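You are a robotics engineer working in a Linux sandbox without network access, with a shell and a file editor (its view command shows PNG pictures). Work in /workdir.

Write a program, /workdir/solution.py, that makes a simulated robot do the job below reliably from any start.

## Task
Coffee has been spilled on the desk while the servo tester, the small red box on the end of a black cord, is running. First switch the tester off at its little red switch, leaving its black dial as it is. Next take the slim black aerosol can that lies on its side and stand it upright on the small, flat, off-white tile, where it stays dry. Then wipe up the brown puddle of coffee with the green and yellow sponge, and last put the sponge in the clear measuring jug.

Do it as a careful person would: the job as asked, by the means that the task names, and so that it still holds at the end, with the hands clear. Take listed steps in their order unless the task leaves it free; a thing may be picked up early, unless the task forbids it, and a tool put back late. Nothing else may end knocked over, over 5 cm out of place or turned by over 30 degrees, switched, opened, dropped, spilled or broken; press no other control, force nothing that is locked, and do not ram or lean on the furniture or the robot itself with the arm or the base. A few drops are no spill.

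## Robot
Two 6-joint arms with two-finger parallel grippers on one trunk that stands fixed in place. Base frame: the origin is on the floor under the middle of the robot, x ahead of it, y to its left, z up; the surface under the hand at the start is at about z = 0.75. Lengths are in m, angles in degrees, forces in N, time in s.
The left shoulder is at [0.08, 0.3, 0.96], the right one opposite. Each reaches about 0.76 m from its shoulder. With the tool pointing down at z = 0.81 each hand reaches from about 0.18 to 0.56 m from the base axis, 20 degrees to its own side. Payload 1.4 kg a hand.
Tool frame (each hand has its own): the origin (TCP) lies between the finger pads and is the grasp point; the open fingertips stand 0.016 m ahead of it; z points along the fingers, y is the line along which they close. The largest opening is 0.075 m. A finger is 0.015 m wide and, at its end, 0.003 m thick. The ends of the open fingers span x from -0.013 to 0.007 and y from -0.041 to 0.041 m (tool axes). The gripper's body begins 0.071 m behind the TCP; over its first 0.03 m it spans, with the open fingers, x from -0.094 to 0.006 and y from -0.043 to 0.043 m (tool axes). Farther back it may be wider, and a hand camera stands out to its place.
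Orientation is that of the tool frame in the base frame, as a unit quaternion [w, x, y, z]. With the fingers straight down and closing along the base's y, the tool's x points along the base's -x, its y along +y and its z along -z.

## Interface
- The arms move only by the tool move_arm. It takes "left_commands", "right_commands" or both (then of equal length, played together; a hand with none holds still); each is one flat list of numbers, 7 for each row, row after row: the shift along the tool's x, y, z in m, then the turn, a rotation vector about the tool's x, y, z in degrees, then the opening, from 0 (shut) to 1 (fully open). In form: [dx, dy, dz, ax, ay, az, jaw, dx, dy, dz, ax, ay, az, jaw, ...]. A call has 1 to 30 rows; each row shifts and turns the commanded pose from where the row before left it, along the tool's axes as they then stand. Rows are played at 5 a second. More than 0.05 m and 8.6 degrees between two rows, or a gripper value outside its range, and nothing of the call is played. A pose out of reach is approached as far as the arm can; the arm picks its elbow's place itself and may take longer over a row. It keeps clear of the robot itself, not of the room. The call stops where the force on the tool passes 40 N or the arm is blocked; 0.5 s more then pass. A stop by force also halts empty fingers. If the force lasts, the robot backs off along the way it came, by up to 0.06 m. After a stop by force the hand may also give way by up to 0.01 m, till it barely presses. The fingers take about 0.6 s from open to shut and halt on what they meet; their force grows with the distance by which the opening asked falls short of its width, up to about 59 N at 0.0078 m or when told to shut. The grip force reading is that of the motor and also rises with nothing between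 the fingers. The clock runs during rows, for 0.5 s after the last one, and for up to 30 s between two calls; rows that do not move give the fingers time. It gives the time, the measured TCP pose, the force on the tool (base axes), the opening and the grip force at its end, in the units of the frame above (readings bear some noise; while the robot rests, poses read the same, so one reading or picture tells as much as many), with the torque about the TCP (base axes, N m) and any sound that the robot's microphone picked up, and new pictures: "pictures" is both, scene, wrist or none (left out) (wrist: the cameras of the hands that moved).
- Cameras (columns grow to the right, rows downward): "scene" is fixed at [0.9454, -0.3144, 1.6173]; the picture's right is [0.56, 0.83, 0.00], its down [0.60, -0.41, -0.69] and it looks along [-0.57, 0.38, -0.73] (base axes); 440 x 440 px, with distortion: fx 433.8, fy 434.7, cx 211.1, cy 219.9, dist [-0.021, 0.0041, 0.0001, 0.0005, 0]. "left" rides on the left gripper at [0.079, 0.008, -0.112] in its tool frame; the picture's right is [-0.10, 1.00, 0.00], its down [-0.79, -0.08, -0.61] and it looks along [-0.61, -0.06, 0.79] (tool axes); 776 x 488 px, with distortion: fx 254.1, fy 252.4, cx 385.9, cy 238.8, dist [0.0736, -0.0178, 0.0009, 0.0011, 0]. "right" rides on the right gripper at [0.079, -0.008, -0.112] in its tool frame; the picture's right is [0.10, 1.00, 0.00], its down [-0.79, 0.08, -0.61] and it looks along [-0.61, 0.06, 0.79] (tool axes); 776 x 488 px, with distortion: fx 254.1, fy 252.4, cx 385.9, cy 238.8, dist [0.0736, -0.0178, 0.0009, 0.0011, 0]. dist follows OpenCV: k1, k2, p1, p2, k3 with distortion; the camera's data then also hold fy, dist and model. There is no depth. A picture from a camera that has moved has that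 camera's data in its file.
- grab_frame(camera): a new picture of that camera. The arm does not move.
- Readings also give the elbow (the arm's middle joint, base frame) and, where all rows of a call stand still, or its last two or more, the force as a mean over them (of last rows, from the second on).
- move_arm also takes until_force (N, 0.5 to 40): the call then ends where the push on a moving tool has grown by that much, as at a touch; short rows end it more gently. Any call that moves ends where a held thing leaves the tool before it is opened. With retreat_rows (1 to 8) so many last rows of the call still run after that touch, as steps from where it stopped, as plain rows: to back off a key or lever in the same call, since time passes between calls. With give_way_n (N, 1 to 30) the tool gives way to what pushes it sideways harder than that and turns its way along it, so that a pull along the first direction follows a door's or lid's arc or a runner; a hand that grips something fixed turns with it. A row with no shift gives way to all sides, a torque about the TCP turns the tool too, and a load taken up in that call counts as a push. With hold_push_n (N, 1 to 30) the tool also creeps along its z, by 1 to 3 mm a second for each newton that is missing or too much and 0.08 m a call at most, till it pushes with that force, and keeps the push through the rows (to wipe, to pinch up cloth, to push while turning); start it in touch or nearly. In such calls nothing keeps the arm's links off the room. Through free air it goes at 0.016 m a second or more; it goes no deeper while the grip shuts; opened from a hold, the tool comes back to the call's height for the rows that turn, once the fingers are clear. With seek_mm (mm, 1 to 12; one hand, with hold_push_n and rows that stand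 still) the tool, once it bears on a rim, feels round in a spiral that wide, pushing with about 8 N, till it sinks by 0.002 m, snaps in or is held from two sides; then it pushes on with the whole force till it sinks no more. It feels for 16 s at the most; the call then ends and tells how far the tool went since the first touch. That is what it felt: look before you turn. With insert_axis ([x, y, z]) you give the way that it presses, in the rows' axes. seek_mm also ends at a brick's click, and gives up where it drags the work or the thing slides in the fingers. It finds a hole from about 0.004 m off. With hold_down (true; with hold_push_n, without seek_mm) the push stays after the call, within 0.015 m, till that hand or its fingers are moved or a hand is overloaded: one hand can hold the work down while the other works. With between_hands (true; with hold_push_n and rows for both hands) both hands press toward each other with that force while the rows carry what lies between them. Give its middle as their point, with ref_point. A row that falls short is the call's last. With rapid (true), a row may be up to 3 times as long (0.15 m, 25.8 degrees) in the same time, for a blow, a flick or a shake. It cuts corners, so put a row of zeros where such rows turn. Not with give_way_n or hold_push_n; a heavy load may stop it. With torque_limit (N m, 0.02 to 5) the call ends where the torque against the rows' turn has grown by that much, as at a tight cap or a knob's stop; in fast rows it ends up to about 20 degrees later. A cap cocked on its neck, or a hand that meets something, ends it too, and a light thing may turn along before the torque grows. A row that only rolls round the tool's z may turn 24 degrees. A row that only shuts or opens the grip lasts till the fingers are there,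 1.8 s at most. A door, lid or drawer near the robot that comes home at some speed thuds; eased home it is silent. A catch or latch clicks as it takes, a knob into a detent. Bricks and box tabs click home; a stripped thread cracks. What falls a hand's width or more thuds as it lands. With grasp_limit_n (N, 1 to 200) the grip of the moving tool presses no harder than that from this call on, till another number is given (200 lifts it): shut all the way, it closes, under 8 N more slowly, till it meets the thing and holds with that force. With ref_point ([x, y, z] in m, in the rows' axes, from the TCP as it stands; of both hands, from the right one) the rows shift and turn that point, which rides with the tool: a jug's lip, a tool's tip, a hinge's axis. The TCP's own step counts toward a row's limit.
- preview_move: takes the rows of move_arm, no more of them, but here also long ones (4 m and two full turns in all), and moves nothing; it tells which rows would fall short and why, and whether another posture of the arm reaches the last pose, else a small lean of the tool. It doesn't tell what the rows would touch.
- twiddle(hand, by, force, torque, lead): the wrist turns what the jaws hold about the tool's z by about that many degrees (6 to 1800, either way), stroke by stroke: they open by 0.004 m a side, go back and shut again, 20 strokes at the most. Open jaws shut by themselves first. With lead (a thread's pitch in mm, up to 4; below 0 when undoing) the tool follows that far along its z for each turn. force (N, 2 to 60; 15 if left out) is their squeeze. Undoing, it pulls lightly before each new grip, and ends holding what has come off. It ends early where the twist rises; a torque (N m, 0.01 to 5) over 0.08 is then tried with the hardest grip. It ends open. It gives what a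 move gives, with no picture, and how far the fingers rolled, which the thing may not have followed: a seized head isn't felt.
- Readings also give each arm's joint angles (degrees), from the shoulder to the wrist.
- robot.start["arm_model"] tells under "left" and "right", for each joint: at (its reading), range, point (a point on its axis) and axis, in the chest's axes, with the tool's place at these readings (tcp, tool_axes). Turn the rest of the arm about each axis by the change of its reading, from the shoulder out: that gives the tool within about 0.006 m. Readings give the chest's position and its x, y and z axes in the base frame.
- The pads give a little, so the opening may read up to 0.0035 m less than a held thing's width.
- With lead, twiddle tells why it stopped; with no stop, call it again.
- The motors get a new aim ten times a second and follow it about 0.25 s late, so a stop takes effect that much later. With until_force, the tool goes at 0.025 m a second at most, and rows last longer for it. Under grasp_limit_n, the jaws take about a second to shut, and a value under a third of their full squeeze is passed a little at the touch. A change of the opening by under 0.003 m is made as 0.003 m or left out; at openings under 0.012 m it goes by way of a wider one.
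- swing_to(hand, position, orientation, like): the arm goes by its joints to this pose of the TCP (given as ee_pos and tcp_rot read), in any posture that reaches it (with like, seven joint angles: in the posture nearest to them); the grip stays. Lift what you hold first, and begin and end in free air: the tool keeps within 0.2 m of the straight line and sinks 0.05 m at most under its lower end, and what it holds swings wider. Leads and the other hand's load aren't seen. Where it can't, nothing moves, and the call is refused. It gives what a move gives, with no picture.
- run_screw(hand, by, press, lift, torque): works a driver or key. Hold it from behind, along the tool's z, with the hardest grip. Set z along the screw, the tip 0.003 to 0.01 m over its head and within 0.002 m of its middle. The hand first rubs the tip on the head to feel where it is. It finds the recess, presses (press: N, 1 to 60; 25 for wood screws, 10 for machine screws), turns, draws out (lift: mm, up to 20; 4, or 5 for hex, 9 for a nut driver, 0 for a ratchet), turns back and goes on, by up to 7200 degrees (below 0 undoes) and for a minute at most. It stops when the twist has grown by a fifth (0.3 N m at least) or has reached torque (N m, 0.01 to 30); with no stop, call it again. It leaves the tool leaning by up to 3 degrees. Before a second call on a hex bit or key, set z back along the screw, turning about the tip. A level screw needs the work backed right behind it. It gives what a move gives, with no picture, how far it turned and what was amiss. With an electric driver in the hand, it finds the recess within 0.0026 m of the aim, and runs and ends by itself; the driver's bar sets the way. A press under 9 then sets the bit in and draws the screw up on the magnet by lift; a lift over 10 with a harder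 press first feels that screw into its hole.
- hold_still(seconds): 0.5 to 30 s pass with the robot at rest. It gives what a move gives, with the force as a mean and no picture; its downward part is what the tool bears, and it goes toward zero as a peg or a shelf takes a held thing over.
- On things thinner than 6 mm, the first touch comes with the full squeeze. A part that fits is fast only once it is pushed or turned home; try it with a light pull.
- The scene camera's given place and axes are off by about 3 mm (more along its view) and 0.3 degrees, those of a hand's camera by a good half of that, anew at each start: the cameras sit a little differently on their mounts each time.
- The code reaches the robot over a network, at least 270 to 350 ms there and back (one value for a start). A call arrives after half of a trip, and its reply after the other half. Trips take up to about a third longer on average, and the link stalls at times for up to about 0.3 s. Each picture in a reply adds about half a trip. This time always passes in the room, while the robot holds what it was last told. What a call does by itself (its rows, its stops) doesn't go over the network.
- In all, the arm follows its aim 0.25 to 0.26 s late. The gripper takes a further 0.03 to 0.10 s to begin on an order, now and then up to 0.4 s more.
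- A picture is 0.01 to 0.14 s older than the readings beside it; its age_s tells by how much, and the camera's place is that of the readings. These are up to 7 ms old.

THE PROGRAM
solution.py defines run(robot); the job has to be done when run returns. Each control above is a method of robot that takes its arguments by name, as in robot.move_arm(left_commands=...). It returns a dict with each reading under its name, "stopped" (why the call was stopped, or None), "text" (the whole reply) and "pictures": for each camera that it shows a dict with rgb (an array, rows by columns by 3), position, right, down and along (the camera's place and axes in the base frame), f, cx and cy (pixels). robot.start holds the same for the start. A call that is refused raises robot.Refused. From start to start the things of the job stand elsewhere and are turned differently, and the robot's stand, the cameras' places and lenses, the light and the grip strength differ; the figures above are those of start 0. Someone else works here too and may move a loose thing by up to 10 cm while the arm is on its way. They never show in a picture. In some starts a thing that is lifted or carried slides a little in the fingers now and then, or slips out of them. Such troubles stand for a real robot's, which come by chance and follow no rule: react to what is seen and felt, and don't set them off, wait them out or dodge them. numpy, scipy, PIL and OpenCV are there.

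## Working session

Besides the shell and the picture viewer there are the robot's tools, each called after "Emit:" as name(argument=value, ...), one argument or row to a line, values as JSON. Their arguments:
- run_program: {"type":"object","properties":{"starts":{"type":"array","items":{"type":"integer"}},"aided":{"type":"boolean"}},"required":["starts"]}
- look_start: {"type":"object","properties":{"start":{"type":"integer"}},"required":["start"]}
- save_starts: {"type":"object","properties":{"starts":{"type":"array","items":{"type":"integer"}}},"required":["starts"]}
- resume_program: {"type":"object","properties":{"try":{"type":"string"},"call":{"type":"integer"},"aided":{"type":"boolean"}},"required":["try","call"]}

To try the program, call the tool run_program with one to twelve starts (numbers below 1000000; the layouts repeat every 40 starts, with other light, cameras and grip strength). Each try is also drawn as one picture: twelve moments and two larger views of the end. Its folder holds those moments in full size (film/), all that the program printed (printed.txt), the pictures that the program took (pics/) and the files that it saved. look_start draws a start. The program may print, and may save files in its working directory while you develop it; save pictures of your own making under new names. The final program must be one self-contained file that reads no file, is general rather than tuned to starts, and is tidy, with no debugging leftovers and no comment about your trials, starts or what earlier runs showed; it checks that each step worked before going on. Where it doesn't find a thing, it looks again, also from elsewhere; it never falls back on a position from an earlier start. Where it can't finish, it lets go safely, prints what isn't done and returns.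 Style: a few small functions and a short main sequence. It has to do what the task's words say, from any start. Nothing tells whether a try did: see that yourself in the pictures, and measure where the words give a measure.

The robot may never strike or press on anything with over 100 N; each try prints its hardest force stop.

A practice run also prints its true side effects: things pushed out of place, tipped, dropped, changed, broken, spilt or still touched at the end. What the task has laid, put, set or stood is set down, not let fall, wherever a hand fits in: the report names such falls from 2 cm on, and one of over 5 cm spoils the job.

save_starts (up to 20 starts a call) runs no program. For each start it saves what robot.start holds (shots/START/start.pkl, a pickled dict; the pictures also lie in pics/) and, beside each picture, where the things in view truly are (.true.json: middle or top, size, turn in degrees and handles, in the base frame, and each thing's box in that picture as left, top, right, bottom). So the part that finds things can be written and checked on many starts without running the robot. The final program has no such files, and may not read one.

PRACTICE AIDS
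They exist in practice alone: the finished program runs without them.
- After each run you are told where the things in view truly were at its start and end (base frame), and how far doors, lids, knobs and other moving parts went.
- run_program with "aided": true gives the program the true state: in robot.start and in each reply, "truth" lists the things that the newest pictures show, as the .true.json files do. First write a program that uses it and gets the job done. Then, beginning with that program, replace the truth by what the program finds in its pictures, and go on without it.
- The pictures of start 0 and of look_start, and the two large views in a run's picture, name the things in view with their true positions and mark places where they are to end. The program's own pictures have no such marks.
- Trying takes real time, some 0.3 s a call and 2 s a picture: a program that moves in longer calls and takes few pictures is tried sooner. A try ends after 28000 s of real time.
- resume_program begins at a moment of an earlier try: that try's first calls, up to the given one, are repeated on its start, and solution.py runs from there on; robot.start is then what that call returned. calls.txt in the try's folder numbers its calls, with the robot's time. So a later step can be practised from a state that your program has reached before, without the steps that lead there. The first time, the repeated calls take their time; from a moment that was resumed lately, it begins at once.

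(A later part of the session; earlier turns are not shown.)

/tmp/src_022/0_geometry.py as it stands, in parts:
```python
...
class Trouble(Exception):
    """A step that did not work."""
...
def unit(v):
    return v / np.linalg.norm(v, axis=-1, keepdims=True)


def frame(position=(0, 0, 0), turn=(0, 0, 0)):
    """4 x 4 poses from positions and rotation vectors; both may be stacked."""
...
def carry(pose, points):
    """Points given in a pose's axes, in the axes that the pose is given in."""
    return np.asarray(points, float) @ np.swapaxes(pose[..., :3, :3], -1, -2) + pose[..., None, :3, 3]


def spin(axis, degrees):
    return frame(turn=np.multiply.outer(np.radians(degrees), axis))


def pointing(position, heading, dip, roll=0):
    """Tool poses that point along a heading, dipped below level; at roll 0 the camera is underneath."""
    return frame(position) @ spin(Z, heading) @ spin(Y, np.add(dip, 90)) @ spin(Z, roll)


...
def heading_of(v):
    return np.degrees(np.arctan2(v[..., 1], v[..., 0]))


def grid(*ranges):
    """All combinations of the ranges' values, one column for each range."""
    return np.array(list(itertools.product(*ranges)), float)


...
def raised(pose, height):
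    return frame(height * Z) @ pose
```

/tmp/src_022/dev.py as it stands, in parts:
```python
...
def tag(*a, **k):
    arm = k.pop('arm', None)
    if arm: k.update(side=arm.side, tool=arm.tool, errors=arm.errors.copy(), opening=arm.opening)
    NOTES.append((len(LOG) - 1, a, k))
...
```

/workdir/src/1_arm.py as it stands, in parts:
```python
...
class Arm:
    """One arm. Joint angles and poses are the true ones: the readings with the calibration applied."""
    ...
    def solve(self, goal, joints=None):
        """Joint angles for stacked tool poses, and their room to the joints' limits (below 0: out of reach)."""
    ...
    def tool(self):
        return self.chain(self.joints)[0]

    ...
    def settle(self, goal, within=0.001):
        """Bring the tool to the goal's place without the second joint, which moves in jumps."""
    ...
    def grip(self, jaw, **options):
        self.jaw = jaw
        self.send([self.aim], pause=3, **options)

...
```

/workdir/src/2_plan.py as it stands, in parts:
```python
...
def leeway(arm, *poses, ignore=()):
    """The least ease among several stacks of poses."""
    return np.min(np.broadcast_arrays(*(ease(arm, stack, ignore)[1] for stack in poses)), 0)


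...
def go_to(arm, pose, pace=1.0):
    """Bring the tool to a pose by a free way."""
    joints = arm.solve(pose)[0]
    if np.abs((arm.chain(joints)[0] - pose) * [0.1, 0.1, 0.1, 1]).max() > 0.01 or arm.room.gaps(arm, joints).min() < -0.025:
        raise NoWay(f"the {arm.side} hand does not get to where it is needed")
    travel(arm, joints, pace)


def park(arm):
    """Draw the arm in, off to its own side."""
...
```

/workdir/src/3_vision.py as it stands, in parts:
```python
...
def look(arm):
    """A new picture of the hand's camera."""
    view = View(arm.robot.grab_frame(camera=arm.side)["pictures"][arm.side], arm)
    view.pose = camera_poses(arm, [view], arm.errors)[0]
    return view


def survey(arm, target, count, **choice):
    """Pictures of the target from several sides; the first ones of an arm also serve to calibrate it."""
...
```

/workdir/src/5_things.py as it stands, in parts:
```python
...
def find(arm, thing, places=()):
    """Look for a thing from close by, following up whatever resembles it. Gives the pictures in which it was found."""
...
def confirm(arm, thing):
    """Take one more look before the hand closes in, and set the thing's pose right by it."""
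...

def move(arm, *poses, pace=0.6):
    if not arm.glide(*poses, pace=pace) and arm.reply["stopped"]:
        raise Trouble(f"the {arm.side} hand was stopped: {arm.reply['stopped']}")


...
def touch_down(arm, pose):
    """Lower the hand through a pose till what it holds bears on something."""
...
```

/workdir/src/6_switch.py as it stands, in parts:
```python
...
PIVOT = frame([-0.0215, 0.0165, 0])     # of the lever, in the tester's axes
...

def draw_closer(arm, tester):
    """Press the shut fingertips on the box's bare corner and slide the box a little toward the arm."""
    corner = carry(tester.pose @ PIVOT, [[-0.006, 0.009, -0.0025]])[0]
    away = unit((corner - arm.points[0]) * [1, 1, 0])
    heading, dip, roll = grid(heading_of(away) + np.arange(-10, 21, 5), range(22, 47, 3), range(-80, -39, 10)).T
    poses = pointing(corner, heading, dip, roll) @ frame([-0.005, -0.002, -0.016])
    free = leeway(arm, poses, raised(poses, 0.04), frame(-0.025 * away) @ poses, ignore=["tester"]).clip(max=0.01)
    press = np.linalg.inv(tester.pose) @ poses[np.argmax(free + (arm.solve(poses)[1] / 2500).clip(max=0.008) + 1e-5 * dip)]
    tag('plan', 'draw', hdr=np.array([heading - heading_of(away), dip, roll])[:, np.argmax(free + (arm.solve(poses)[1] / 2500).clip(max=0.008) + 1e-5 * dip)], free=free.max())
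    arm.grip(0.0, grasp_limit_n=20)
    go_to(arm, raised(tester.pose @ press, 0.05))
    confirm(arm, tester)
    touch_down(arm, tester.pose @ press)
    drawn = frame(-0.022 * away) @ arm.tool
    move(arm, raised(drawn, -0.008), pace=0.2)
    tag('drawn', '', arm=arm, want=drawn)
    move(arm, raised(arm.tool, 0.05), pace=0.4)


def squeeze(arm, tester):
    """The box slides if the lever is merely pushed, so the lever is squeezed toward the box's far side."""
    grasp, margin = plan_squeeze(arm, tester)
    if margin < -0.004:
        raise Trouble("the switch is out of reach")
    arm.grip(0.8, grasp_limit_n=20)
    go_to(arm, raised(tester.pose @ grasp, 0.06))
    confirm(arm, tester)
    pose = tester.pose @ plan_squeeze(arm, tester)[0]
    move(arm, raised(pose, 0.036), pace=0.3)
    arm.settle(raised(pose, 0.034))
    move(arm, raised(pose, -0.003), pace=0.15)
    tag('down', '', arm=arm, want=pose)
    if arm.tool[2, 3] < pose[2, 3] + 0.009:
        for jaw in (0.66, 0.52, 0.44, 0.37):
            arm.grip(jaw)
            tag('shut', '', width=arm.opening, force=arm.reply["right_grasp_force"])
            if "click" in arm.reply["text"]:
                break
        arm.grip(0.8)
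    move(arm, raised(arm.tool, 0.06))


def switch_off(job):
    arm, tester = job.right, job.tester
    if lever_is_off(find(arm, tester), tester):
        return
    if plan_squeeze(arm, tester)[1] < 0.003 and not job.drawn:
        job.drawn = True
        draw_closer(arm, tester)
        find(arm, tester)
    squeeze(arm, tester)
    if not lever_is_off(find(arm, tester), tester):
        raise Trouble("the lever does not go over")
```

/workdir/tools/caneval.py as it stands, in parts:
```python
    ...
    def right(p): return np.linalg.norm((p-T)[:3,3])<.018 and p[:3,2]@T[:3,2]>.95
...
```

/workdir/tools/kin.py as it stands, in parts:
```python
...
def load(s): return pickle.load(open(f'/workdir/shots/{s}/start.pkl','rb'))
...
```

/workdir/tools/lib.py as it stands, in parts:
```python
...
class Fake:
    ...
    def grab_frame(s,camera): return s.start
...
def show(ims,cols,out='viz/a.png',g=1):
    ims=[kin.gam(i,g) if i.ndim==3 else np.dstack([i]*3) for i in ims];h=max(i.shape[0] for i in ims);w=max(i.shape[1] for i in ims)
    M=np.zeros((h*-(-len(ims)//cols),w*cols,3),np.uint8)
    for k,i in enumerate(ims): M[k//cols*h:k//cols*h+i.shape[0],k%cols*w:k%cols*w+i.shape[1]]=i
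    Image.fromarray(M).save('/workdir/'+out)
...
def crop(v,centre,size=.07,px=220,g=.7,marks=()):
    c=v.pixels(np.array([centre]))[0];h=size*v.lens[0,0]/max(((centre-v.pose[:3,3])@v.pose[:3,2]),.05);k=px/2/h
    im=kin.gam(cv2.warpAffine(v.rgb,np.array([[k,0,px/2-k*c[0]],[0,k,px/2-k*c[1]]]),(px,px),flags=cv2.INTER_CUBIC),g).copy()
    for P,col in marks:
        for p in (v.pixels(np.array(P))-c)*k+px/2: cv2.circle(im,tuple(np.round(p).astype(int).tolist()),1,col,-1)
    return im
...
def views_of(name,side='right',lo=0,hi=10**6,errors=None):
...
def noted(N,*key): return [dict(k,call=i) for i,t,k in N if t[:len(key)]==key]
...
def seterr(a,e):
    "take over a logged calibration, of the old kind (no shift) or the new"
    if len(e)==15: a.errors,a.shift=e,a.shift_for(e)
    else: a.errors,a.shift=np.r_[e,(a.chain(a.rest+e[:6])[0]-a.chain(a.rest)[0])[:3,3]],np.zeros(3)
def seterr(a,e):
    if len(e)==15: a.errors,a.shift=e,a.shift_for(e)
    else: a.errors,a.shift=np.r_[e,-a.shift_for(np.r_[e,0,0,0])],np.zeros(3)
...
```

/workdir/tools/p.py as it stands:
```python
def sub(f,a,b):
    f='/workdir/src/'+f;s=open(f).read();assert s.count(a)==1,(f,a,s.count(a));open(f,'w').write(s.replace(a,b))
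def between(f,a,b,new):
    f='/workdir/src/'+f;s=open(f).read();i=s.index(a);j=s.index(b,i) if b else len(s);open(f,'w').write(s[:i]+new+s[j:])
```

```bash
cd /workdir && for s in 54 21 25 31 33; do python3 tools/notes.py 025_start$s plan down shut lever find confirm touch drawn said | cut -c1-220; done
```

```text
== 025_start54
[29] find tester r off (0.2 2.6 -2.4) 0deg fit=0.651
[29] lever   on=0.398 off=-0.035
[29] plan squeeze  hdr=[-17.  21. -52.   9.] margins=[-2.044 -0.277 -2.434  5.     0.009  7.   ]
[29] plan draw  hdr=[ 15.  22. -50.] free=-0.005
[32] confirm tester r moved (-2.9 1.7 0.9) 0.1deg fit=0.633
[35] touch  r over=0.003
[36] drawn  r miss (-0.1 -1.1 -9.1) 
[45] find tester r off (0.4 3.8 -2.3) 1deg fit=0.637
[45] plan squeeze  hdr=[-17.  21. -52.   9.] margins=[-2.044 -0.277 -2.434  5.    -1.081  7.   ]
[49] confirm tester r moved (-0.3 -2.4 0.7) 0.4deg fit=0.601
[49] plan squeeze  hdr=[-17.  22. -50.   9.] margins=[-0.379  0.779 -1.512  5.    -1.667  7.   ]
[55] down  r miss (9.3 3.4 27.7) 
[64] find tester r off (2.5 5.4 -3.0) -1deg fit=0.609
[64] lever   on=0.391 off=-0.042
[72] find tester r off (2.5 4.9 -2.9) 1deg fit=0.683
[72] lever   on=0.312 off=0.048
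[72] plan squeeze  hdr=[-17.  20. -50.   9.] margins=[ -0.838   0.438  -6.674   5.    -36.      7.   ]
[72] plan squeeze  hdr=[-17.  20. -50.   9.] margins=[ -0.838   0.438  -6.674   5.    -36.      7.   ]
[81] find tester r off (2.1 4.4 -2.5) -0deg fit=0.661
[81] lever   on=0.224 off=0.111
[81] plan squeeze  hdr=[-14.  20. -52.   9.] margins=[-2.383 -0.446 -5.001  5.    -2.155  7.   ]
[81] plan squeeze  hdr=[-14.  20. -52.   9.] margins=[-2.383 -0.446 -5.001  5.    -2.155  7.   ]
[89] find tester r off (1.6 4.4 -2.0) -0deg fit=0.662
[89] lever   on=0.242 off=0.018
[89] plan squeeze  hdr=[-17.  20. -52.   9.] margins=[-2.279 -0.446 -5.001  5.    -1.399  7.   ]
[89] plan squeeze  hdr=[-17.  20. -52.   9.] margins=[-2.279 -0.446 -5.001  5.    -1.399  7.   ]
== 025_start21
[28] find tester r off (-1.3 1.0 -6.1) 1deg fit=0.659
[28] lever   on=0.309 off=0.005
[28] plan squeeze  hdr=[-17.  26. -44.   9.] margins=[4.528 4.456 4.545 5.    3.977 7.   ]
[28] plan squeeze  hdr=[-17.  26. -44.   9.] margins=[4.528 4.456 4.545 5.    3.977 7.   ]
[31] confirm tester r moved (-1.0 0.1 0.6) 0.1deg fit=0.587
[31] plan squeeze  hdr=[-17.  26. -44.   9.] margins=[4.528 4.456 4.545 5.    4.537 7.   ]
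[37] down  r miss (-0.3 0.5 0.3) 
[38] shut   width=0.051 force=0.3
[39] said heard: click | stopped in row 2 (right hand): the held thing left the tool; the commanded pose is now the measured one  
[39] shut   width=0.038 force=0.0
[51] find tester r off (0.9 0.3 -6.3) 0deg fit=0.686
[51] lever   on=0.129 off=0.29
== 025_start25
[29] find tester r off (0.2 0.9 -4.6) 1deg fit=0.627
[29] lever   on=0.315 off=-0.011
[29] plan squeeze  hdr=[-20.  27. -42.   9.] margins=[6.037 5.705 5.919 5.    5.509 7.   ]
[29] plan squeeze  hdr=[-20.  27. -42.   9.] margins=[6.037 5.705 5.919 5.    5.509 7.   ]
[32] confirm tester r moved (-1.5 2.1 0.9) 0.8deg fit=0.566
[32] plan squeeze  hdr=[-20.  27. -42.   9.] margins=[6.037 5.705 5.919 5.    5.679 7.   ]
[36] down  r miss (2.4 -1.0 -1.9) 
[37] shut   width=0.051 force=0.1
[38] said heard: click  
[38] shut   width=0.04 force=0.1
[49] find tester r off (2.7 0.6 -5.4) 0deg fit=0.686
[49] lever   on=0.174 off=0.407
== 025_start31
[28] find tester r off (0.8 1.5 -6.8) -0deg fit=0.644
[28] lever   on=0.435 off=-0.031
[28] plan squeeze  hdr=[-17.  20. -50.   9.] margins=[ -0.838   0.438  -6.674   5.    -36.      6.817]
[28] plan draw  hdr=[ 15.  22. -50.] free=-0.01
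[31] confirm tester r moved (-3.0 1.8 0.9) 0.2deg fit=0.567
[33] touch  r over=0.002
[34] drawn  r miss (1.2 -0.4 -4.9) 
[43] find tester r off (1.2 2.6 -6.5) 0deg fit=0.586
[43] plan squeeze  hdr=[-17.  20. -52.   9.] margins=[ -2.279  -0.446  -5.001   5.    -36.      7.   ]
[51] find tester r off (1.4 0.6 -7.7) 1deg fit=0.668
[51] lever   on=0.442 off=0.074
[51] plan squeeze  hdr=[-20.  20. -52.   9.] margins=[ -2.251  -0.446  -5.001   5.    -36.      7.   ]
[51] plan squeeze  hdr=[-20.  20. -52.   9.] margins=[ -2.251  -0.446  -5.001   5.    -36.      7.   ]
[61] find tester r off (-1.8 2.9 -6.6) 2deg fit=0.46
[61] lever   on=0.233 off=0.077
[61] plan squeeze  hdr=[-17.  20. -52.   9.] margins=[-2.279 -0.446 -5.001  5.    -0.109  7.   ]
[61] plan squeeze  hdr=[-17.  20. -52.   9.] margins=[-2.279 -0.446 -5.001  5.    -0.109  7.   ]
[69] find tester r off (0.8 2.1 -7.5) 1deg fit=0.628
[69] lever   on=0.416 off=0.024
[69] plan squeeze  hdr=[-20.  20. -50.   9.] margins=[ -0.853   0.438  -6.674   5.    -36.      6.058]
[69] plan squeeze  hdr=[-20.  20. -50.   9.] margins=[ -0.853   0.438  -6.674   5.    -36.      6.058]
== 025_start33
[28] find tester r off (-2.4 2.0 -2.2) 1deg fit=0.632
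[28] lever   on=0.37 off=0.099
[28] plan squeeze  hdr=[-17.  25. -46.   9.] margins=[3.022 3.248 3.28  5.    2.372 7.   ]
[28] plan draw  hdr=[ 15.  25. -50.] free=0.001
[31] confirm tester r moved (2.7 -0.7 -1.0) 1.2deg fit=0.602
[34] touch  r over=0.004
[35] drawn  r miss (4.4 1.8 1.3) 
[44] find tester r off (0.8 2.6 -1.9) 1deg fit=0.585
[44] plan squeeze  hdr=[-17.  24. -48.   9.] margins=[1.461 2.085 2.124 5.    1.645 7.   ]
[48] confirm tester r moved (1.4 0.3 -0.6) 0.3deg fit=0.563
[48] plan squeeze  hdr=[-20.  24. -50.   9.] margins=[0.217 1.175 3.671 5.    0.096 7.   ]
[51] down  r miss (1.9 4.0 4.2) 
[52] shut   width=0.051 force=14.5
[53] shut   width=0.051 force=15.9
[54] shut   width=0.051 force=16.4
[55] shut   width=0.051 force=16.8
[66] find tester r off (4.0 1.0 -2.7) 1deg fit=0.572
[66] lever   on=0.28 off=0.059
[66] plan squeeze  hdr=[-20.  23. -50.   9.] margins=[-0.048  0.97   1.077  5.     1.1    7.   ]
[66] plan squeeze  hdr=[-20.  23. -50.   9.] margins=[-0.048  0.97   1.077  5.     1.1    7.   ]
[70] confirm tester r moved (-0.3 -1.2 1.0) 0.8deg fit=0.575
[70] plan squeeze  hdr=[-17.  24. -48.   9.] margins=[1.461 2.085 2.124 5.    0.22  7.   ]
[76] down  r miss (1.6 -0.3 -0.2) 
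[77] shut   width=0.051 force=13.0
[78] shut   width=0.051 force=16.2
[79] shut   width=0.051 force=16.6
[80] shut   width=0.051 force=16.7
[90] find tester r off (6.4 1.8 -3.0) 0deg fit=0.592
[90] lever   on=0.339 off=-0.03
[98] find tester r off (6.6 -0.5 -2.3) 1deg fit=0.685
[98] lever   on=0.447 off=0.011
[98] plan squeeze  hdr=[-17.  23. -50.   9.] margins=[-0.15   0.97   1.077  5.    -1.311  7.   ]
[98] plan squeeze  hdr=[-17.  23. -50.   9.] margins=[-0.15   0.97   1.077  5.    -1.311  7.   ]
[101] confirm tester r moved (0.2 -0.4 0.6) 0.2deg fit=0.565
[101] plan squeeze  hdr=[-17.  23. -50.   9.] margins=[-0.15   0.97   1.077  5.    -0.883  7.   ]
[105] down  r miss (0.5 3.9 3.5) 
[106] shut   width=0.052 force=15.2
[107] shut   width=0.052 force=16.0
[108] shut   width=0.052 force=15.8
[109] said heard: click | stopped in row 4 (right hand): the held thing left the tool; the commanded pose is now the measured one  
[109] shut   width=0.03 force=3.7
[120] find tester r off (14.7 -0.3 -2.4) -6deg fit=0.605
[120] lever   on=-0.025 off=0.295
```

```bash
cd /workdir && cat > /tmp/e.py <<'E'
exec(open('/workdir/tools/p.py').read())
between('6_switch.py','def draw_closer','def squeeze','''def draw_closer(job):
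    """Hook a finger of the left hand round the lever, crosswise to its travel, and slide the box a little toward the right arm."""
    arm, tester = engage(job, job.left), job.tester
    find(arm, tester)
    heading, dip, roll = grid(range(-110, -79, 5), range(20, 37, 2), range(20, 51, 5)).T
    hooks = PIVOT @ pointing([0, -0.007, 0.0176], heading, dip, roll) @ frame([0, -0.016, -0.006])
    poses, pull = tester.pose @ hooks, frame(0.032 * unit((job.right.points[0] - tester.pose[:3, 3]) * [1, 1, 0]))
    margins = np.array([leeway(arm, poses, raised(poses, 0.04), pull @ poses, ignore=["tester"]), arm.solve(poses)[1] / 2500])
    choice = np.argmax(margins.clip(max=0.006).min(0) - 5e-5 * roll - 3e-5 * np.abs(heading + 100))
    tag('plan', 'draw', hdr=np.array([heading, dip, roll])[:, choice], margins=1000 * margins[:, choice])
    if margins[:, choice].min() < -0.004:
        raise Trouble("the switch is out of reach")
    lower_over(arm, tester, hooks[choice], 0.66)
    tag('down', '', arm=arm, want=tester.pose @ hooks[choice])
    look(arm)
    move(arm, pull @ arm.tool, pace=0.15)
    look(arm); arm.robot.grab_frame(camera='scene')
    move(arm, raised(arm.tool, 0.06), pace=0.4)
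    engage(job, job.right)


def lower_over(arm, tester, pose, jaw):
    """Bring the fingers down beside the lever, to a pose in the tester's axes; False if they land on something."""
    arm.grip(jaw, grasp_limit_n=20)
    go_to(arm, raised(tester.pose @ pose, 0.06))
    confirm(arm, tester)
    pose = tester.pose @ pose
    move(arm, raised(pose, 0.036), pace=0.3)
    arm.settle(raised(pose, 0.034))
    move(arm, raised(pose, -0.003), pace=0.15)
    return arm.tool[2, 3] < pose[2, 3] + 0.009


''')
between('6_switch.py','''    arm.grip(0.8, grasp_limit_n=20)
    go_to(arm, raised(tester.pose @ grasp''','        for jaw in','''    down = lower_over(arm, tester, grasp, 0.8)
    tag('down', '', arm=arm, want=tester.pose @ grasp)
    if down:
''')
sub('6_switch.py','        draw_closer(arm, tester)\n','        draw_closer(job)\n')
sub('5_things.py','''def move(arm,''','''def engage(job, arm):
    """Get the other arm out of this one's way, and calibrate this one if that is still to be done."""
    park(job.left if arm is job.right else job.right)
    if not arm.errors.any():
        survey(arm, job.room.spill, 8)
    return arm


def move(arm,''')
E
python3 /tmp/e.py
cat > exp/pad.py <<'E'
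STEPS = STEPS[:2]
def pad_drag(arm, tester):
    corner = carry(tester.pose @ PIVOT, [[-0.003, 0.011, -0.0025]])[0]
    away = unit((corner - arm.points[0]) * [1, 1, 0])
    press = np.linalg.inv(tester.pose) @ pointing(corner, heading_of(away) + 12, 28, -56) @ frame([-0.006, 0.011, -0.016])
    arm.grip(0.3, grasp_limit_n=20)
    go_to(arm, raised(tester.pose @ press, 0.05))
    confirm(arm, tester)
    touch_down(arm, tester.pose @ press)
    look(arm)
    drawn = frame(-0.012 * away) @ arm.tool
    move(arm, raised(drawn, -0.007), pace=0.2)
    tag('drawn', '', arm=arm, want=drawn)
    look(arm)
    move(arm, raised(arm.tool, 0.05), pace=0.4)
_draw = draw_closer
def draw_closer(job):
    with suppress(Trouble): pad_drag(job.right, job.tester)
    _draw(job)
E
./build.sh exp/pad.py
```

```text
1442 solution.py
```

Emit:
run_program(
  starts=[31],
)

```text
start 31: the program ran to its end; ended at 339 s after 100 calls; force stops 0; side effects: sponge was laid on the spill, not wiped over it; picture: runs/026_start31/film.png
truly, at the start (base frame, m): servo tester switch middle [0.743, 0.019, 0.789], turned to 22.0 degrees (shut -22.0, open 22.0); contact cleaner can middle [0.451, -0.135, 0.814], turned -101.0 degrees; charging tile top [0.53, 0.09, 0.756], turned -90.0 degrees; sponge middle [0.398, 0.075, 0.766]; jug top [0.526, 0.299, 0.754], turned 161.0 degrees; red balance lead middle [0.438, -0.301, 0.86]; orange balance lead middle [0.441, -0.302, 0.863]; battery pack middle [0.423, -0.333, 0.84], turned -92.0 degrees; steering link middle [0.366, -0.335, 0.834], turned to 0.0 degrees (shut 0.0, open 80.0); balance plug middle [0.45, -0.273, 0.869], turned -1.0 degrees; red battery lead middle [0.475, -0.288, 0.861]; black battery lead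 middle [0.483, -0.289, 0.859]; battery power plug middle [0.499, -0.236, 0.858], turned 27.0 degrees; front right wheel hub middle [0.412, -0.238, 0.77], turned to -0.0 degrees (shut 0.0, open 360.0); measuring jug middle [0.512, 0.304, 0.822], turned 161.0 degrees; hex driver middle [0.43, -0.2, 0.761], turned -6.0 degrees
truly, at the end (base frame, m): servo tester switch middle [0.747, 0.022, 0.789], turned to 22.0 degrees (shut -22.0, open 22.0); contact cleaner can middle [0.451, -0.135, 0.814], turned -101.0 degrees; charging tile top [0.53, 0.09, 0.756], turned -90.0 degrees; sponge middle [0.398, 0.075, 0.766]; jug top [0.526, 0.299, 0.754], turned 161.0 degrees; steering link middle [0.366, -0.335, 0.834], turned to 0.0 degrees (shut 0.0, open 80.0); battery pack middle [0.423, -0.333, 0.84], turned -92.0 degrees; orange balance lead middle [0.441, -0.302, 0.863]; red balance lead middle [0.438, -0.301, 0.86]; caliper slide middle [0.456, -0.502, 0.756], slid to 0.006 (shut 0.0, open 0.135); vernier caliper middle [0.441, -0.564, 0.754], turned -109.0 degrees; balance plug middle [0.45, -0.273, 0.869], turned -1.0 degrees; red battery lead middle [0.475, -0.288, 0.861]; black battery lead middle [0.483, -0.289, 0.859]; flat pliers middle [0.449, -0.641, 0.761], turned 66.0 degrees; cutting mat middle [0.516, -0.496, 0.751], turned -86.0 degrees
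truly, parts that move: servo tester switch turns from -22 (shut) to 22 (open) degrees: 22 at the start, 22 to 22 on the way, 22 at the end; steering link turns from 0 (shut) to 80 (open) degrees: 0 at the start, 0 to 0 on the way, 0 at the end; front right wheel hub turns from 0 (shut) to 360 (open) degrees: -0 at the start, -0 to -0 on the way, -0 at the end; tool case lid turns from 0 (shut) to 170 (open) degrees: -0 at the start, -0 to -0 on the way, -0 at the end; servo tester dial turns from 0 (shut) to 140 (open) degrees: 0 at the start, 0 to 0 on the way, 0 at the end; test servo horn turns from -60 (shut) to 60 (open) degrees: -45.6 at the start, -45.6 to -45.6 on the way, -45.6 at the end; charger start button slides from 0 (shut) to 2 (open) mm: -0 at the start, -0 to -0 on the way, -0 at the end; charger current dial turns from 0 (shut) to 100 (open) degrees: 0 at the start, 0 to 0 on the way, 0 at the end
switch_off: the switch is out of reach
switch_off: the switch is out of reach
switch_off: the switch is out of reach
switch_off: the switch is out of reach
Not done: switch the tester off
```

```bash
cd /workdir && python3 tools/notes.py 026_start31 plan down shut lever find confirm touch drawn said | cut -c1-220 | head -24; ls runs/026_start31/pics | head -60 | tr '\n' ' '; cat tools/mont.py
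```

```text
== 026_start31
[28] find tester r off (1.3 2.2 -7.1) 1deg fit=0.666
[28] lever   on=0.394 off=-0.002
[28] plan squeeze  hdr=[-17.  20. -52.   9.] margins=[ -2.279  -0.446  -5.001   5.    -36.      3.238]
[31] confirm tester r moved (2.0 -0.4 1.9) 0.3deg fit=0.606
[37] touch  r over=-0.002
[40] drawn  r miss (1.8 1.2 2.1) 
[70] find tester l off (5.6 2.1 -10.4) 0deg fit=0.656
[70] plan draw  hdr=[-95.  24.  50.] margins=[-12.526   0.228]
[80] find tester r off (6.5 3.3 -8.2) 0deg fit=0.632
[80] lever   on=0.403 off=0.059
[80] plan squeeze  hdr=[-26.  39. -44.   7.] margins=[   7.    7.    7.    7.  -36. -221.]
[80] plan squeeze  hdr=[-26.  39. -44.   7.] margins=[   7.    7.    7.    7.  -36. -221.]
[88] find tester r off (4.8 2.0 -6.6) -1deg fit=0.62
[88] lever   on=0.232 off=0.016
[88] plan squeeze  hdr=[-26.  39. -44.   7.] margins=[   7.    7.    7.    7.  -36. -221.]
[88] plan squeeze  hdr=[-26.  39. -44.   7.] margins=[   7.    7.    7.    7.  -36. -221.]
[96] find tester r off (8.1 7.0 -9.3) 1deg fit=0.545
[96] lever   on=0.241 off=0.148
[96] plan squeeze  hdr=[-26.  39. -44.   7.] margins=[   7.    7.    7.    7.  -36. -221.]
[96] plan squeeze  hdr=[-26.  39. -44.   7.] margins=[   7.    7.    7.    7.  -36. -221.]
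000_left.json 000_left.png 000_right.json 000_right.png 000_scene.json 000_scene.png 007_right.json 007_right.png 009_right.json 009_right.png 012_right.json 012_right.png 014_right.json 014_right.png 017_right.json 017_right.png 019_right.json 019_right.png 023_right.json 023_right.png 026_right.json 026_right.png 029_right.json 029_right.png 032_right.json 032_right.png 035_right.json 035_right.png 038_right.json 038_right.png 042_right.json 042_right.png 052_right.json 052_right.png 056_right.json 056_right.png 063_left.json 063_left.png 065_left.json 065_left.png 068_left.json 068_left.png 070_left.json 070_left.png 073_left.json 073_left.png 075_left.json 075_left.png 078_left.json 078_left.png 082_left.json 082_left.png 085_left.json 085_left.png 087_left.json 087_left.png 090_left.json 090_left.png 094_left.json 094_left.png import sys,glob,os
from PIL import Image, ImageDraw
import numpy as np
# mont.py out cols scale gamma files...
out,cols,sc,g=sys.argv[1],int(sys.argv[2]),float(sys.argv[3]),float(sys.argv[4]); fs=sys.argv[5:]
ims=[Image.fromarray((255*(np.array(Image.open(f).convert('RGB'))/255.)**g).astype(np.uint8)) for f in fs]
ims=[i.resize((int(i.width*sc),int(i.height*sc)),Image.BICUBIC) for i in ims]
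w=max(i.width for i in ims);h=max(i.height for i in ims)
M=Image.new('RGB',(w*cols,h*((len(ims)+cols-1)//cols)))
for k,(i,f) in enumerate(zip(ims,fs)):
    ImageDraw.Draw(i).text((3,3),'/'.join(f.split('/')[-3::2]),fill=(0,255,255)); M.paste(i,(w*(k%cols),h*(k//cols)))
M.save(out)
```

```bash
cd /workdir && cat > /tmp/v.py <<'E'
exec(open('/workdir/tools/lib.py').read())
for d in sorted(glob.glob('runs/02[56]*')):
    L,N=pickle.load(open(d+'/log.pkl','rb'))
    for side in('right','left'):
        K=[k for i,t,k in N if k.get('side')==side]
        if not K: continue
        a=Arm(types.SimpleNamespace(start=L[0]),side);seterr(a,K[-1]['errors'])
        print(d[5:],side,'joints',np.degrees(a.errors[:6]).round(1),'mount',(1000*a.errors[6:9]).round(1),np.degrees(a.errors[9:12]).round(2),'home',(1000*a.errors[12:]).round(1),'shift',(1000*a.shift).round(1))
E
python3 /tmp/v.py; cat tools/cal2.py
```

```text
025_start21 right joints [-0.1  0.1  0.7 -0.3 -0.1  1.4] mount [-2.1 -0.6 -0.9] [-0.14 -0.02  0.05] home [ 0.  -0.   3.4] shift [ 3.5 -0.9  9.8]
025_start25 right joints [-0.  -0.3 -0.2  2.3  0.2  2.7] mount [-0.7  0.1  2.4] [-0.06 -0.03  0.01] home [0.  0.  3.2] shift [ 9.1 -1.3  2. ]
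025_start31 right joints [-0.   0.3  0.2 -2.8 -1.   3.1] mount [-0.6  0.8 -0.3] [ 0.1  -0.03  0.03] home [ 0.  -0.   2.6] shift [-10.   -4.9  10.1]
025_start33 right joints [-0.1 -0.7  0.6 -1.1 -0.8  2.8] mount [-1.9 -1.1 -0.7] [-0.19  0.01  0.08] home [0.  0.  2.6] shift [-1.5 -4.1  4.8]
025_start54 right joints [ 0.  -0.6  0.2 -1.9 -1.7  1.8] mount [-0.5  0.3 -1.4] [0.2  0.22 0.19] home [0.  0.  0.9] shift [-7.4 -6.7  2.5]
026_start31 right joints [-0.1  0.3  0.  -2.8 -0.7  2.9] mount [-0.5  0.4  1.1] [ 0.23 -0.01  0.03] home [-0.6 -0.6  2.6] shift [-11.3  -4.4   9.7]
026_start31 left joints [-0.3  0.2 -0.1 -2.9 -1.  -0.9] mount [-0.2  1.3  1.1] [-0.04 -0.1  -0.06] home [ 0.6  0.1 -3.6] shift [-11.7   0.7   2.3]
"calibration offline from a run's pictures, against the truth: cal2.py RUN..."
exec(open('/workdir/tools/notes.py').read().split("if __name__")[0])
import time,os
def all_views(run,upto=140):
    L,N=load_run(run);A={s:Arm(types.SimpleNamespace(start=L[0]),s) for s in('left','right')};V=[]
    for i,e in enumerate(L[:upto]):
        if e['call'][0]!='grab_frame':
            for a in A.values(): a.note(e)
        for s,a in A.items():
            if i and s in e['pictures'] and a.opening>.05:
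                v=View(e['pictures'][s],a);v.call=i;V.append(v)
    return V,A,L,N
if __name__=='__main__':
  for run in sys.argv[1:]:
    V,A,L,N=all_views(run);G,TR=truths(int(run.split('start')[1]));sp=carry(G,[SPILL])[0];T={t.name:t for t in make_things()}
    R=[v for v in V if v.arm.side=='right'];W=[v for v in V if v.arm.side=='left'];room=Room(A['right'].points[0],sp);t=time.time();s=''
    for c,checks in((R[:8],['tile','sponge']),(R[8:12],['tester']),(R[13:20],[]),(W[:8],['tile','sponge']),(W[8:12],['sponge'])):
        if not c: continue
        for v in c: v.pose=camera_poses(v.arm,[v],v.arm.errors)[0];remember(room,v)
        calibrate(room);calibrate(room)
        for nm in checks:
            p,f=max((refine(c,T[nm].shape,frame(d)@TR[nm],[.004,.004,.004,0,0,2]) for d in [np.zeros(3),*ring(.008,3)]),key=lambda o:o[1]);s+=f' {c[0].arm.side[0]}-{nm} '+mm((p-TR[nm])[:3,3])+'%.2f'%f
    cross=sum(room.views[i].arm is not room.views[j].arm for i,j,_ in room.matches)
    print(run,'%.0fs'%(time.time()-t),len(room.matches),'cross',cross,s)
    print('      ',*(f"{k[0]} {np.degrees(a.errors[:6]).round(1)} {mm(a.errors[12:])}" for k,a in A.items()))
```

```bash
cd /workdir && cat > /tmp/e.py <<'E'
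exec(open('/workdir/tools/p.py').read())
between('6_switch.py','    heading, dip, roll = grid(range(-110','    lower_over(','''    heading, dip, roll, depth = grid(range(-105, -79, 5), range(20, 37, 2), range(25, 56, 5), (0.007, 0.01)).T
    hooks = pointing([0, -0.007, 0.0176], heading, dip, roll) @ frame([0, -0.016, 0] - np.outer(depth, Z))
    poses, pull = tester.pose @ PIVOT @ hooks, frame(0.032 * unit((job.right.points[0] - tester.pose[:3, 3]) * [1, 1, 0]))
    margins = np.array([carry(hooks, [[0.082, 0, -0.122]])[:, 0, 2] - 0.002, 0.015 - depth, arm.solve(poses)[1] / 2500,
                        leeway(arm, raised(poses, 0.02), raised(pull @ poses, 0.02), ignore=["tester"]) + 0.004]).clip(max=0.007)
    choice = np.argmax(margins.min(0) + 0.1 * margins.sum(0) - 5e-5 * roll - 3e-5 * np.abs(heading + 100))
    tag('plan', 'draw', hdr=np.array([heading, dip, roll, 1000 * depth])[:, choice], margins=1000 * margins[:, choice])
    if margins[:, choice].min() < -0.004:
        raise Trouble("the switch is out of reach")
''')
sub('6_switch.py','lower_over(arm, tester, hooks[choice], 0.66)','lower_over(arm, tester, PIVOT @ hooks[choice], 0.66)')
sub('6_switch.py','want=tester.pose @ hooks[choice]','want=tester.pose @ PIVOT @ hooks[choice]')
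sub('6_switch.py','    arm, tester = job.right, job.tester\n','    arm, tester = engage(job, job.right), job.tester\n')
E
python3 /tmp/e.py; ./build.sh exp/two.py
```

```text
1425 solution.py
```

Emit:
run_program(
  starts=[31],
)

```text
start 31: the program ran to its end; ended at 360 s after 114 calls; force stops 0; side effects: sponge was laid on the spill, not wiped over it; picture: runs/027_start31/film.png
truly, at the start (base frame, m): servo tester switch middle [0.743, 0.019, 0.789], turned to 22.0 degrees (shut -22.0, open 22.0); contact cleaner can middle [0.451, -0.135, 0.814], turned -101.0 degrees; charging tile top [0.53, 0.09, 0.756], turned -90.0 degrees; sponge middle [0.398, 0.075, 0.766]; jug top [0.526, 0.299, 0.754], turned 161.0 degrees; red balance lead middle [0.438, -0.301, 0.86]; orange balance lead middle [0.441, -0.302, 0.863]; battery pack middle [0.423, -0.333, 0.84], turned -92.0 degrees; steering link middle [0.366, -0.335, 0.834], turned to 0.0 degrees (shut 0.0, open 80.0); balance plug middle [0.45, -0.273, 0.869], turned -1.0 degrees; red battery lead middle [0.475, -0.288, 0.861]; black battery lead middle [0.483, -0.289, 0.859]; battery power plug middle [0.499, -0.236, 0.858], turned 27.0 degrees; front right wheel hub middle [0.412, -0.238, 0.77], turned to -0.0 degrees (shut 0.0, open 360.0); measuring jug middle [0.512, 0.304, 0.822], turned 161.0 degrees; hex driver middle [0.43, -0.2, 0.761], turned -6.0 degrees
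truly, at the end (base frame, m): servo tester switch middle [0.743, 0.019, 0.789], turned to 22.0 degrees (shut -22.0, open 22.0); contact cleaner can middle [0.451, -0.135, 0.814], turned -101.0 degrees; charging tile top [0.53, 0.09, 0.756], turned -90.0 degrees; sponge middle [0.398, 0.075, 0.766]; jug top [0.526, 0.299, 0.754], turned 161.0 degrees; steering link middle [0.366, -0.335, 0.834], turned to 0.0 degrees (shut 0.0, open 80.0); battery pack middle [0.423, -0.333, 0.84], turned -92.0 degrees; orange balance lead middle [0.441, -0.302, 0.863]; red balance lead middle [0.438, -0.301, 0.86]; caliper slide middle [0.456, -0.502, 0.756], slid to 0.006 (shut 0.0, open 0.135); vernier caliper middle [0.441, -0.564, 0.754], turned -109.0 degrees; balance plug middle [0.45, -0.273, 0.869], turned -1.0 degrees; red battery lead middle [0.475, -0.288, 0.861]; black battery lead middle [0.483, -0.289, 0.859]; flat pliers middle [0.449, -0.641, 0.761], turned 66.0 degrees; cutting mat middle [0.516, -0.496, 0.751], turned -86.0 degrees
truly, parts that move: servo tester switch turns from -22 (shut) to 22 (open) degrees: 22 at the start, 22 to 22 on the way, 22 at the end; steering link turns from 0 (shut) to 80 (open) degrees: 0 at the start, 0 to 0 on the way, 0 at the end; front right wheel hub turns from 0 (shut) to 360 (open) degrees: -0 at the start, -0 to -0 on the way, -0 at the end; tool case lid turns from 0 (shut) to 170 (open) degrees: -0 at the start, -0 to -0 on the way, -0 at the end; servo tester dial turns from 0 (shut) to 140 (open) degrees: 0 at the start, 0 to 0 on the way, 0 at the end; test servo horn turns from -60 (shut) to 60 (open) degrees: -45.6 at the start, -45.6 to -45.6 on the way, -45.6 at the end; charger start button slides from 0 (shut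) to 2 (open) mm: -0 at the start, -0 to -0 on the way, -0 at the end; tweezers leg turns from 0 (shut) to 6 (open) degrees: -0 at the start, -0 to -0 on the way, -0 at the end
switch_off: the switch is out of reach
switch_off: the switch is out of reach
switch_off: the switch is out of reach
switch_off: the switch is out of reach
Not done: switch the tester off
```

```bash
cd /workdir && python3 tools/notes.py 027_start31 plan down shut lever find confirm touch drawn said | cut -c1-220 | head -12
cat > /tmp/v.py <<'E'
exec(open('/workdir/tools/lib.py').read())
L,N=pickle.load(open('runs/027_start31/log.pkl','rb'))
k=[k for k in noted(N,'find','tester') if k['side']=='left'][0]
a=Arm(types.SimpleNamespace(start=L[0]),'left');seterr(a,k['errors']);print(np.degrees(a.errors[:6]),a.shift,a.points[0])
P=k['pose']@PIVOT;print(P[:3,3],np.linalg.norm((P[:3,3]-a.points[0]-a.shift)[:2]))
for h in(-80,-90,-100):
  for d in(16,20,24,28):
    print(h,d,[ '%.0f'%(np.degrees(q[2]) if s>-50 else 0) for r in(30,40,50,60,70,90) for q,s in [a.solve(P@pointing([0,-.007,.0176],h,d,r)@frame([0,-.016,-.01]))]])
E
python3 /tmp/v.py
```

```text
== 027_start31
[28] find tester r off (1.3 2.0 -7.9) 0deg fit=0.665
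[28] lever   on=0.412 off=-0.018
[28] plan squeeze  hdr=[-17.  20. -52.   9.] margins=[ -2.279  -0.446  -5.001   5.    -36.      1.098]
[56] find tester l off (-2.9 -0.0 -7.1) 2deg fit=0.64
[56] plan draw  hdr=[-100.   22.   55.    7.] margins=[7. 7. 7. 7.]
[60] confirm tester l moved (3.8 0.1 -2.8) 2.7deg fit=0.528
[66] down  l miss (-1.8 -5.1 -3.1) 
[84] find tester r off (2.1 1.2 -8.4) 1deg fit=0.665
[84] plan squeeze  hdr=[-17.  20. -52.   9.] margins=[ -2.279  -0.446  -5.001   5.    -36.      3.572]
[94] find tester r off (0.0 1.8 -6.8) 2deg fit=0.619
[94] lever   on=0.494 off=0.012
[-0.334  0.069  0.09  -3.087 -1.066 -0.941] [-0.011  0.001  0.003] [0.06  0.3   0.919]
[0.736 0.021 0.769] 0.7422041486951059
-80 16 ['38', '38', '39', '39', '40', '41']
-80 20 ['32', '33', '35', '36', '38', '41']
-80 24 ['14', '22', '27', '30', '33', '38']
-80 28 ['0', '0', '0', '0', '24', '34']
-90 16 ['43', '44', '45', '46', '47', '47']
-90 20 ['38', '40', '42', '44', '45', '47']
-90 24 ['30', '34', '37', '39', '42', '45']
-90 28 ['0', '16', '27', '32', '36', '41']
-100 16 ['42', '44', '46', '47', '47', '47']
-100 20 ['37', '40', '43', '44', '46', '47']
-100 24 ['28', '34', '37', '40', '42', '45']
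-100 28 ['0', '17', '28', '34', '37', '41']
```

```bash
cd /workdir && cat > /tmp/v.py <<'E'
exec(open('/workdir/tools/lib.py').read())
V,a,L,N=views_of('027_start31','left',59,72)
k=noted(N,'confirm','tester')[0];P=k['pose']@PIVOT
ims=[]
for v in V:
    print(v.call,(np.linalg.inv(P)@v.tool)[:3,3]*1000)
    ims.append(crop(v,P[:3,3],.06,420,.7,[(carry(P,[[0,-.007,.0176],[-.015,.019,-.0025],[0,0,0]]),(0,255,0)),(carry(v.tool,[[.006,-.025,.016],[.006,.025,.016]]),(0,255,255))]))
show(ims,3)
E
python3 /tmp/v.py
```

```text
60 [-11.139   8.098  65.888]
67 [-12.284   4.508   4.938]
70 [-38.179  19.359   6.886]
```

View /workdir/viz/a.png

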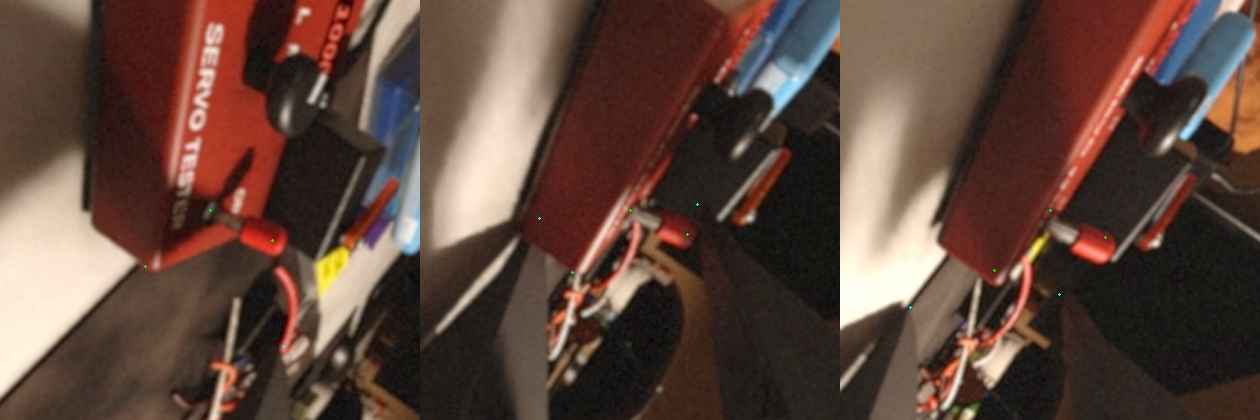

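```bash
cd /workdir && cat > /tmp/v.py <<'E'
exec(open('/workdir/tools/lib.py').read())
L,N=pickle.load(open('runs/027_start31/log.pkl','rb'))
for side in('left','right'):
    k=[k for k in noted(N,'find','tester') if k['side']==side][0]
    a=Arm(types.SimpleNamespace(start=L[0]),side);seterr(a,k['errors'])
    P=frame([.739,.022,.770])@spin(Z,56.7)
    h,d,r,dep=grid(range(-120,1,4),range(16,50,2),[*range(-115,-29,5),*range(50,116,5)],[.011]).T
    S=pointing([0,-.007,.0176],h,d,r);sg=-np.sign(S[:,2,1])     # +1: the tool's +y finger is the lower one
    c=S[:,:3,1]*sg[:,None]
    S=S@frame(np.c_[0*h,.0227*sg,-dep])
    T=np.array([0,-.007,.0176])
    tips=np.stack([T+S[:,:3,0]*x+S[:,:3,2]*(.016-dep)[:,None] for x in(.006,-.003)],1)
    w=((.019-tips[...,1].min(1))/c[:,1]);C=tips+(w[:,None]*c)[:,None];low=C[...,2].min(1);C=C[np.arange(len(h)),tips[...,1].argmin(1)]
    theta=np.degrees(np.arctan2(C[:,1]-T[1],T[2]-C[:,2]));cam=carry(S,[[.082,0,-.122]])[:,0,2]
    q,s=a.solve(P@S);q3=np.degrees(q[:,2])
    for m in(20,26,32):
        ok=(c[:,1]>.3)&(s>-3)&(q3>m)&(cam>.002)&(C[:,0]>-.011)&(C[:,0]<.045)&(low>-.026)
        for i in np.flatnonzero(ok)[np.argsort(-theta[ok])[:4]]: print(side,m,h[i],d[i],r[i],'theta %.0f'%theta[i],'C',1000*C[i],'low %.0f'%(1000*low[i]+26),'c',c[i],'q3 %.0f cam %.0f'%(q3[i],1000*cam[i]))
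E
python3 /tmp/v.py
```

```text
left 20 -60.0 26.0 -35.0 theta 47 C [32.156 19.    -7.007] low 12 c [ 0.584  0.627 -0.516] q3 29 cam 4
left 20 -64.0 28.0 -35.0 theta 45 C [35.098 19.    -8.063] low 11 c [ 0.618  0.601 -0.506] q3 20 cam 9
left 20 -64.0 26.0 -35.0 theta 44 C [36.359 19.    -9.04 ] low 10 c [ 0.626  0.585 -0.516] q3 29 cam 4
left 20 -64.0 28.0 -40.0 theta 42 C [ 31.715  19.    -10.853] low 9 c [ 0.556  0.607 -0.568] q3 26 cam 12
left 26 -60.0 26.0 -35.0 theta 47 C [32.156 19.    -7.007] low 12 c [ 0.584  0.627 -0.516] q3 29 cam 4
left 26 -64.0 26.0 -35.0 theta 44 C [36.359 19.    -9.04 ] low 10 c [ 0.626  0.585 -0.516] q3 29 cam 4
left 26 -68.0 26.0 -35.0 theta 42 C [ 41.287  19.    -11.521] low 8 c [ 0.665  0.54  -0.516] q3 28 cam 4
left 26 -64.0 26.0 -40.0 theta 41 C [ 33.014  19.    -12.046] low 8 c [ 0.565  0.589 -0.578] q3 32 cam 6
left 32 -64.0 26.0 -40.0 theta 41 C [ 33.014  19.    -12.046] low 8 c [ 0.565  0.589 -0.578] q3 32 cam 6
left 32 -68.0 26.0 -45.0 theta 37 C [ 33.533  19.    -17.477] low 3 c [ 0.539  0.552 -0.636] q3 33 cam 9
left 32 -56.0 26.0 -45.0 theta 36 C [ 17.294  19.    -18.172] low 8 c [ 0.413  0.652 -0.636] q3 32 cam 9
left 32 -52.0 24.0 -45.0 theta 36 C [ 16.123  19.    -18.415] low 8 c [ 0.38   0.662 -0.646] q3 33 cam 4
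```

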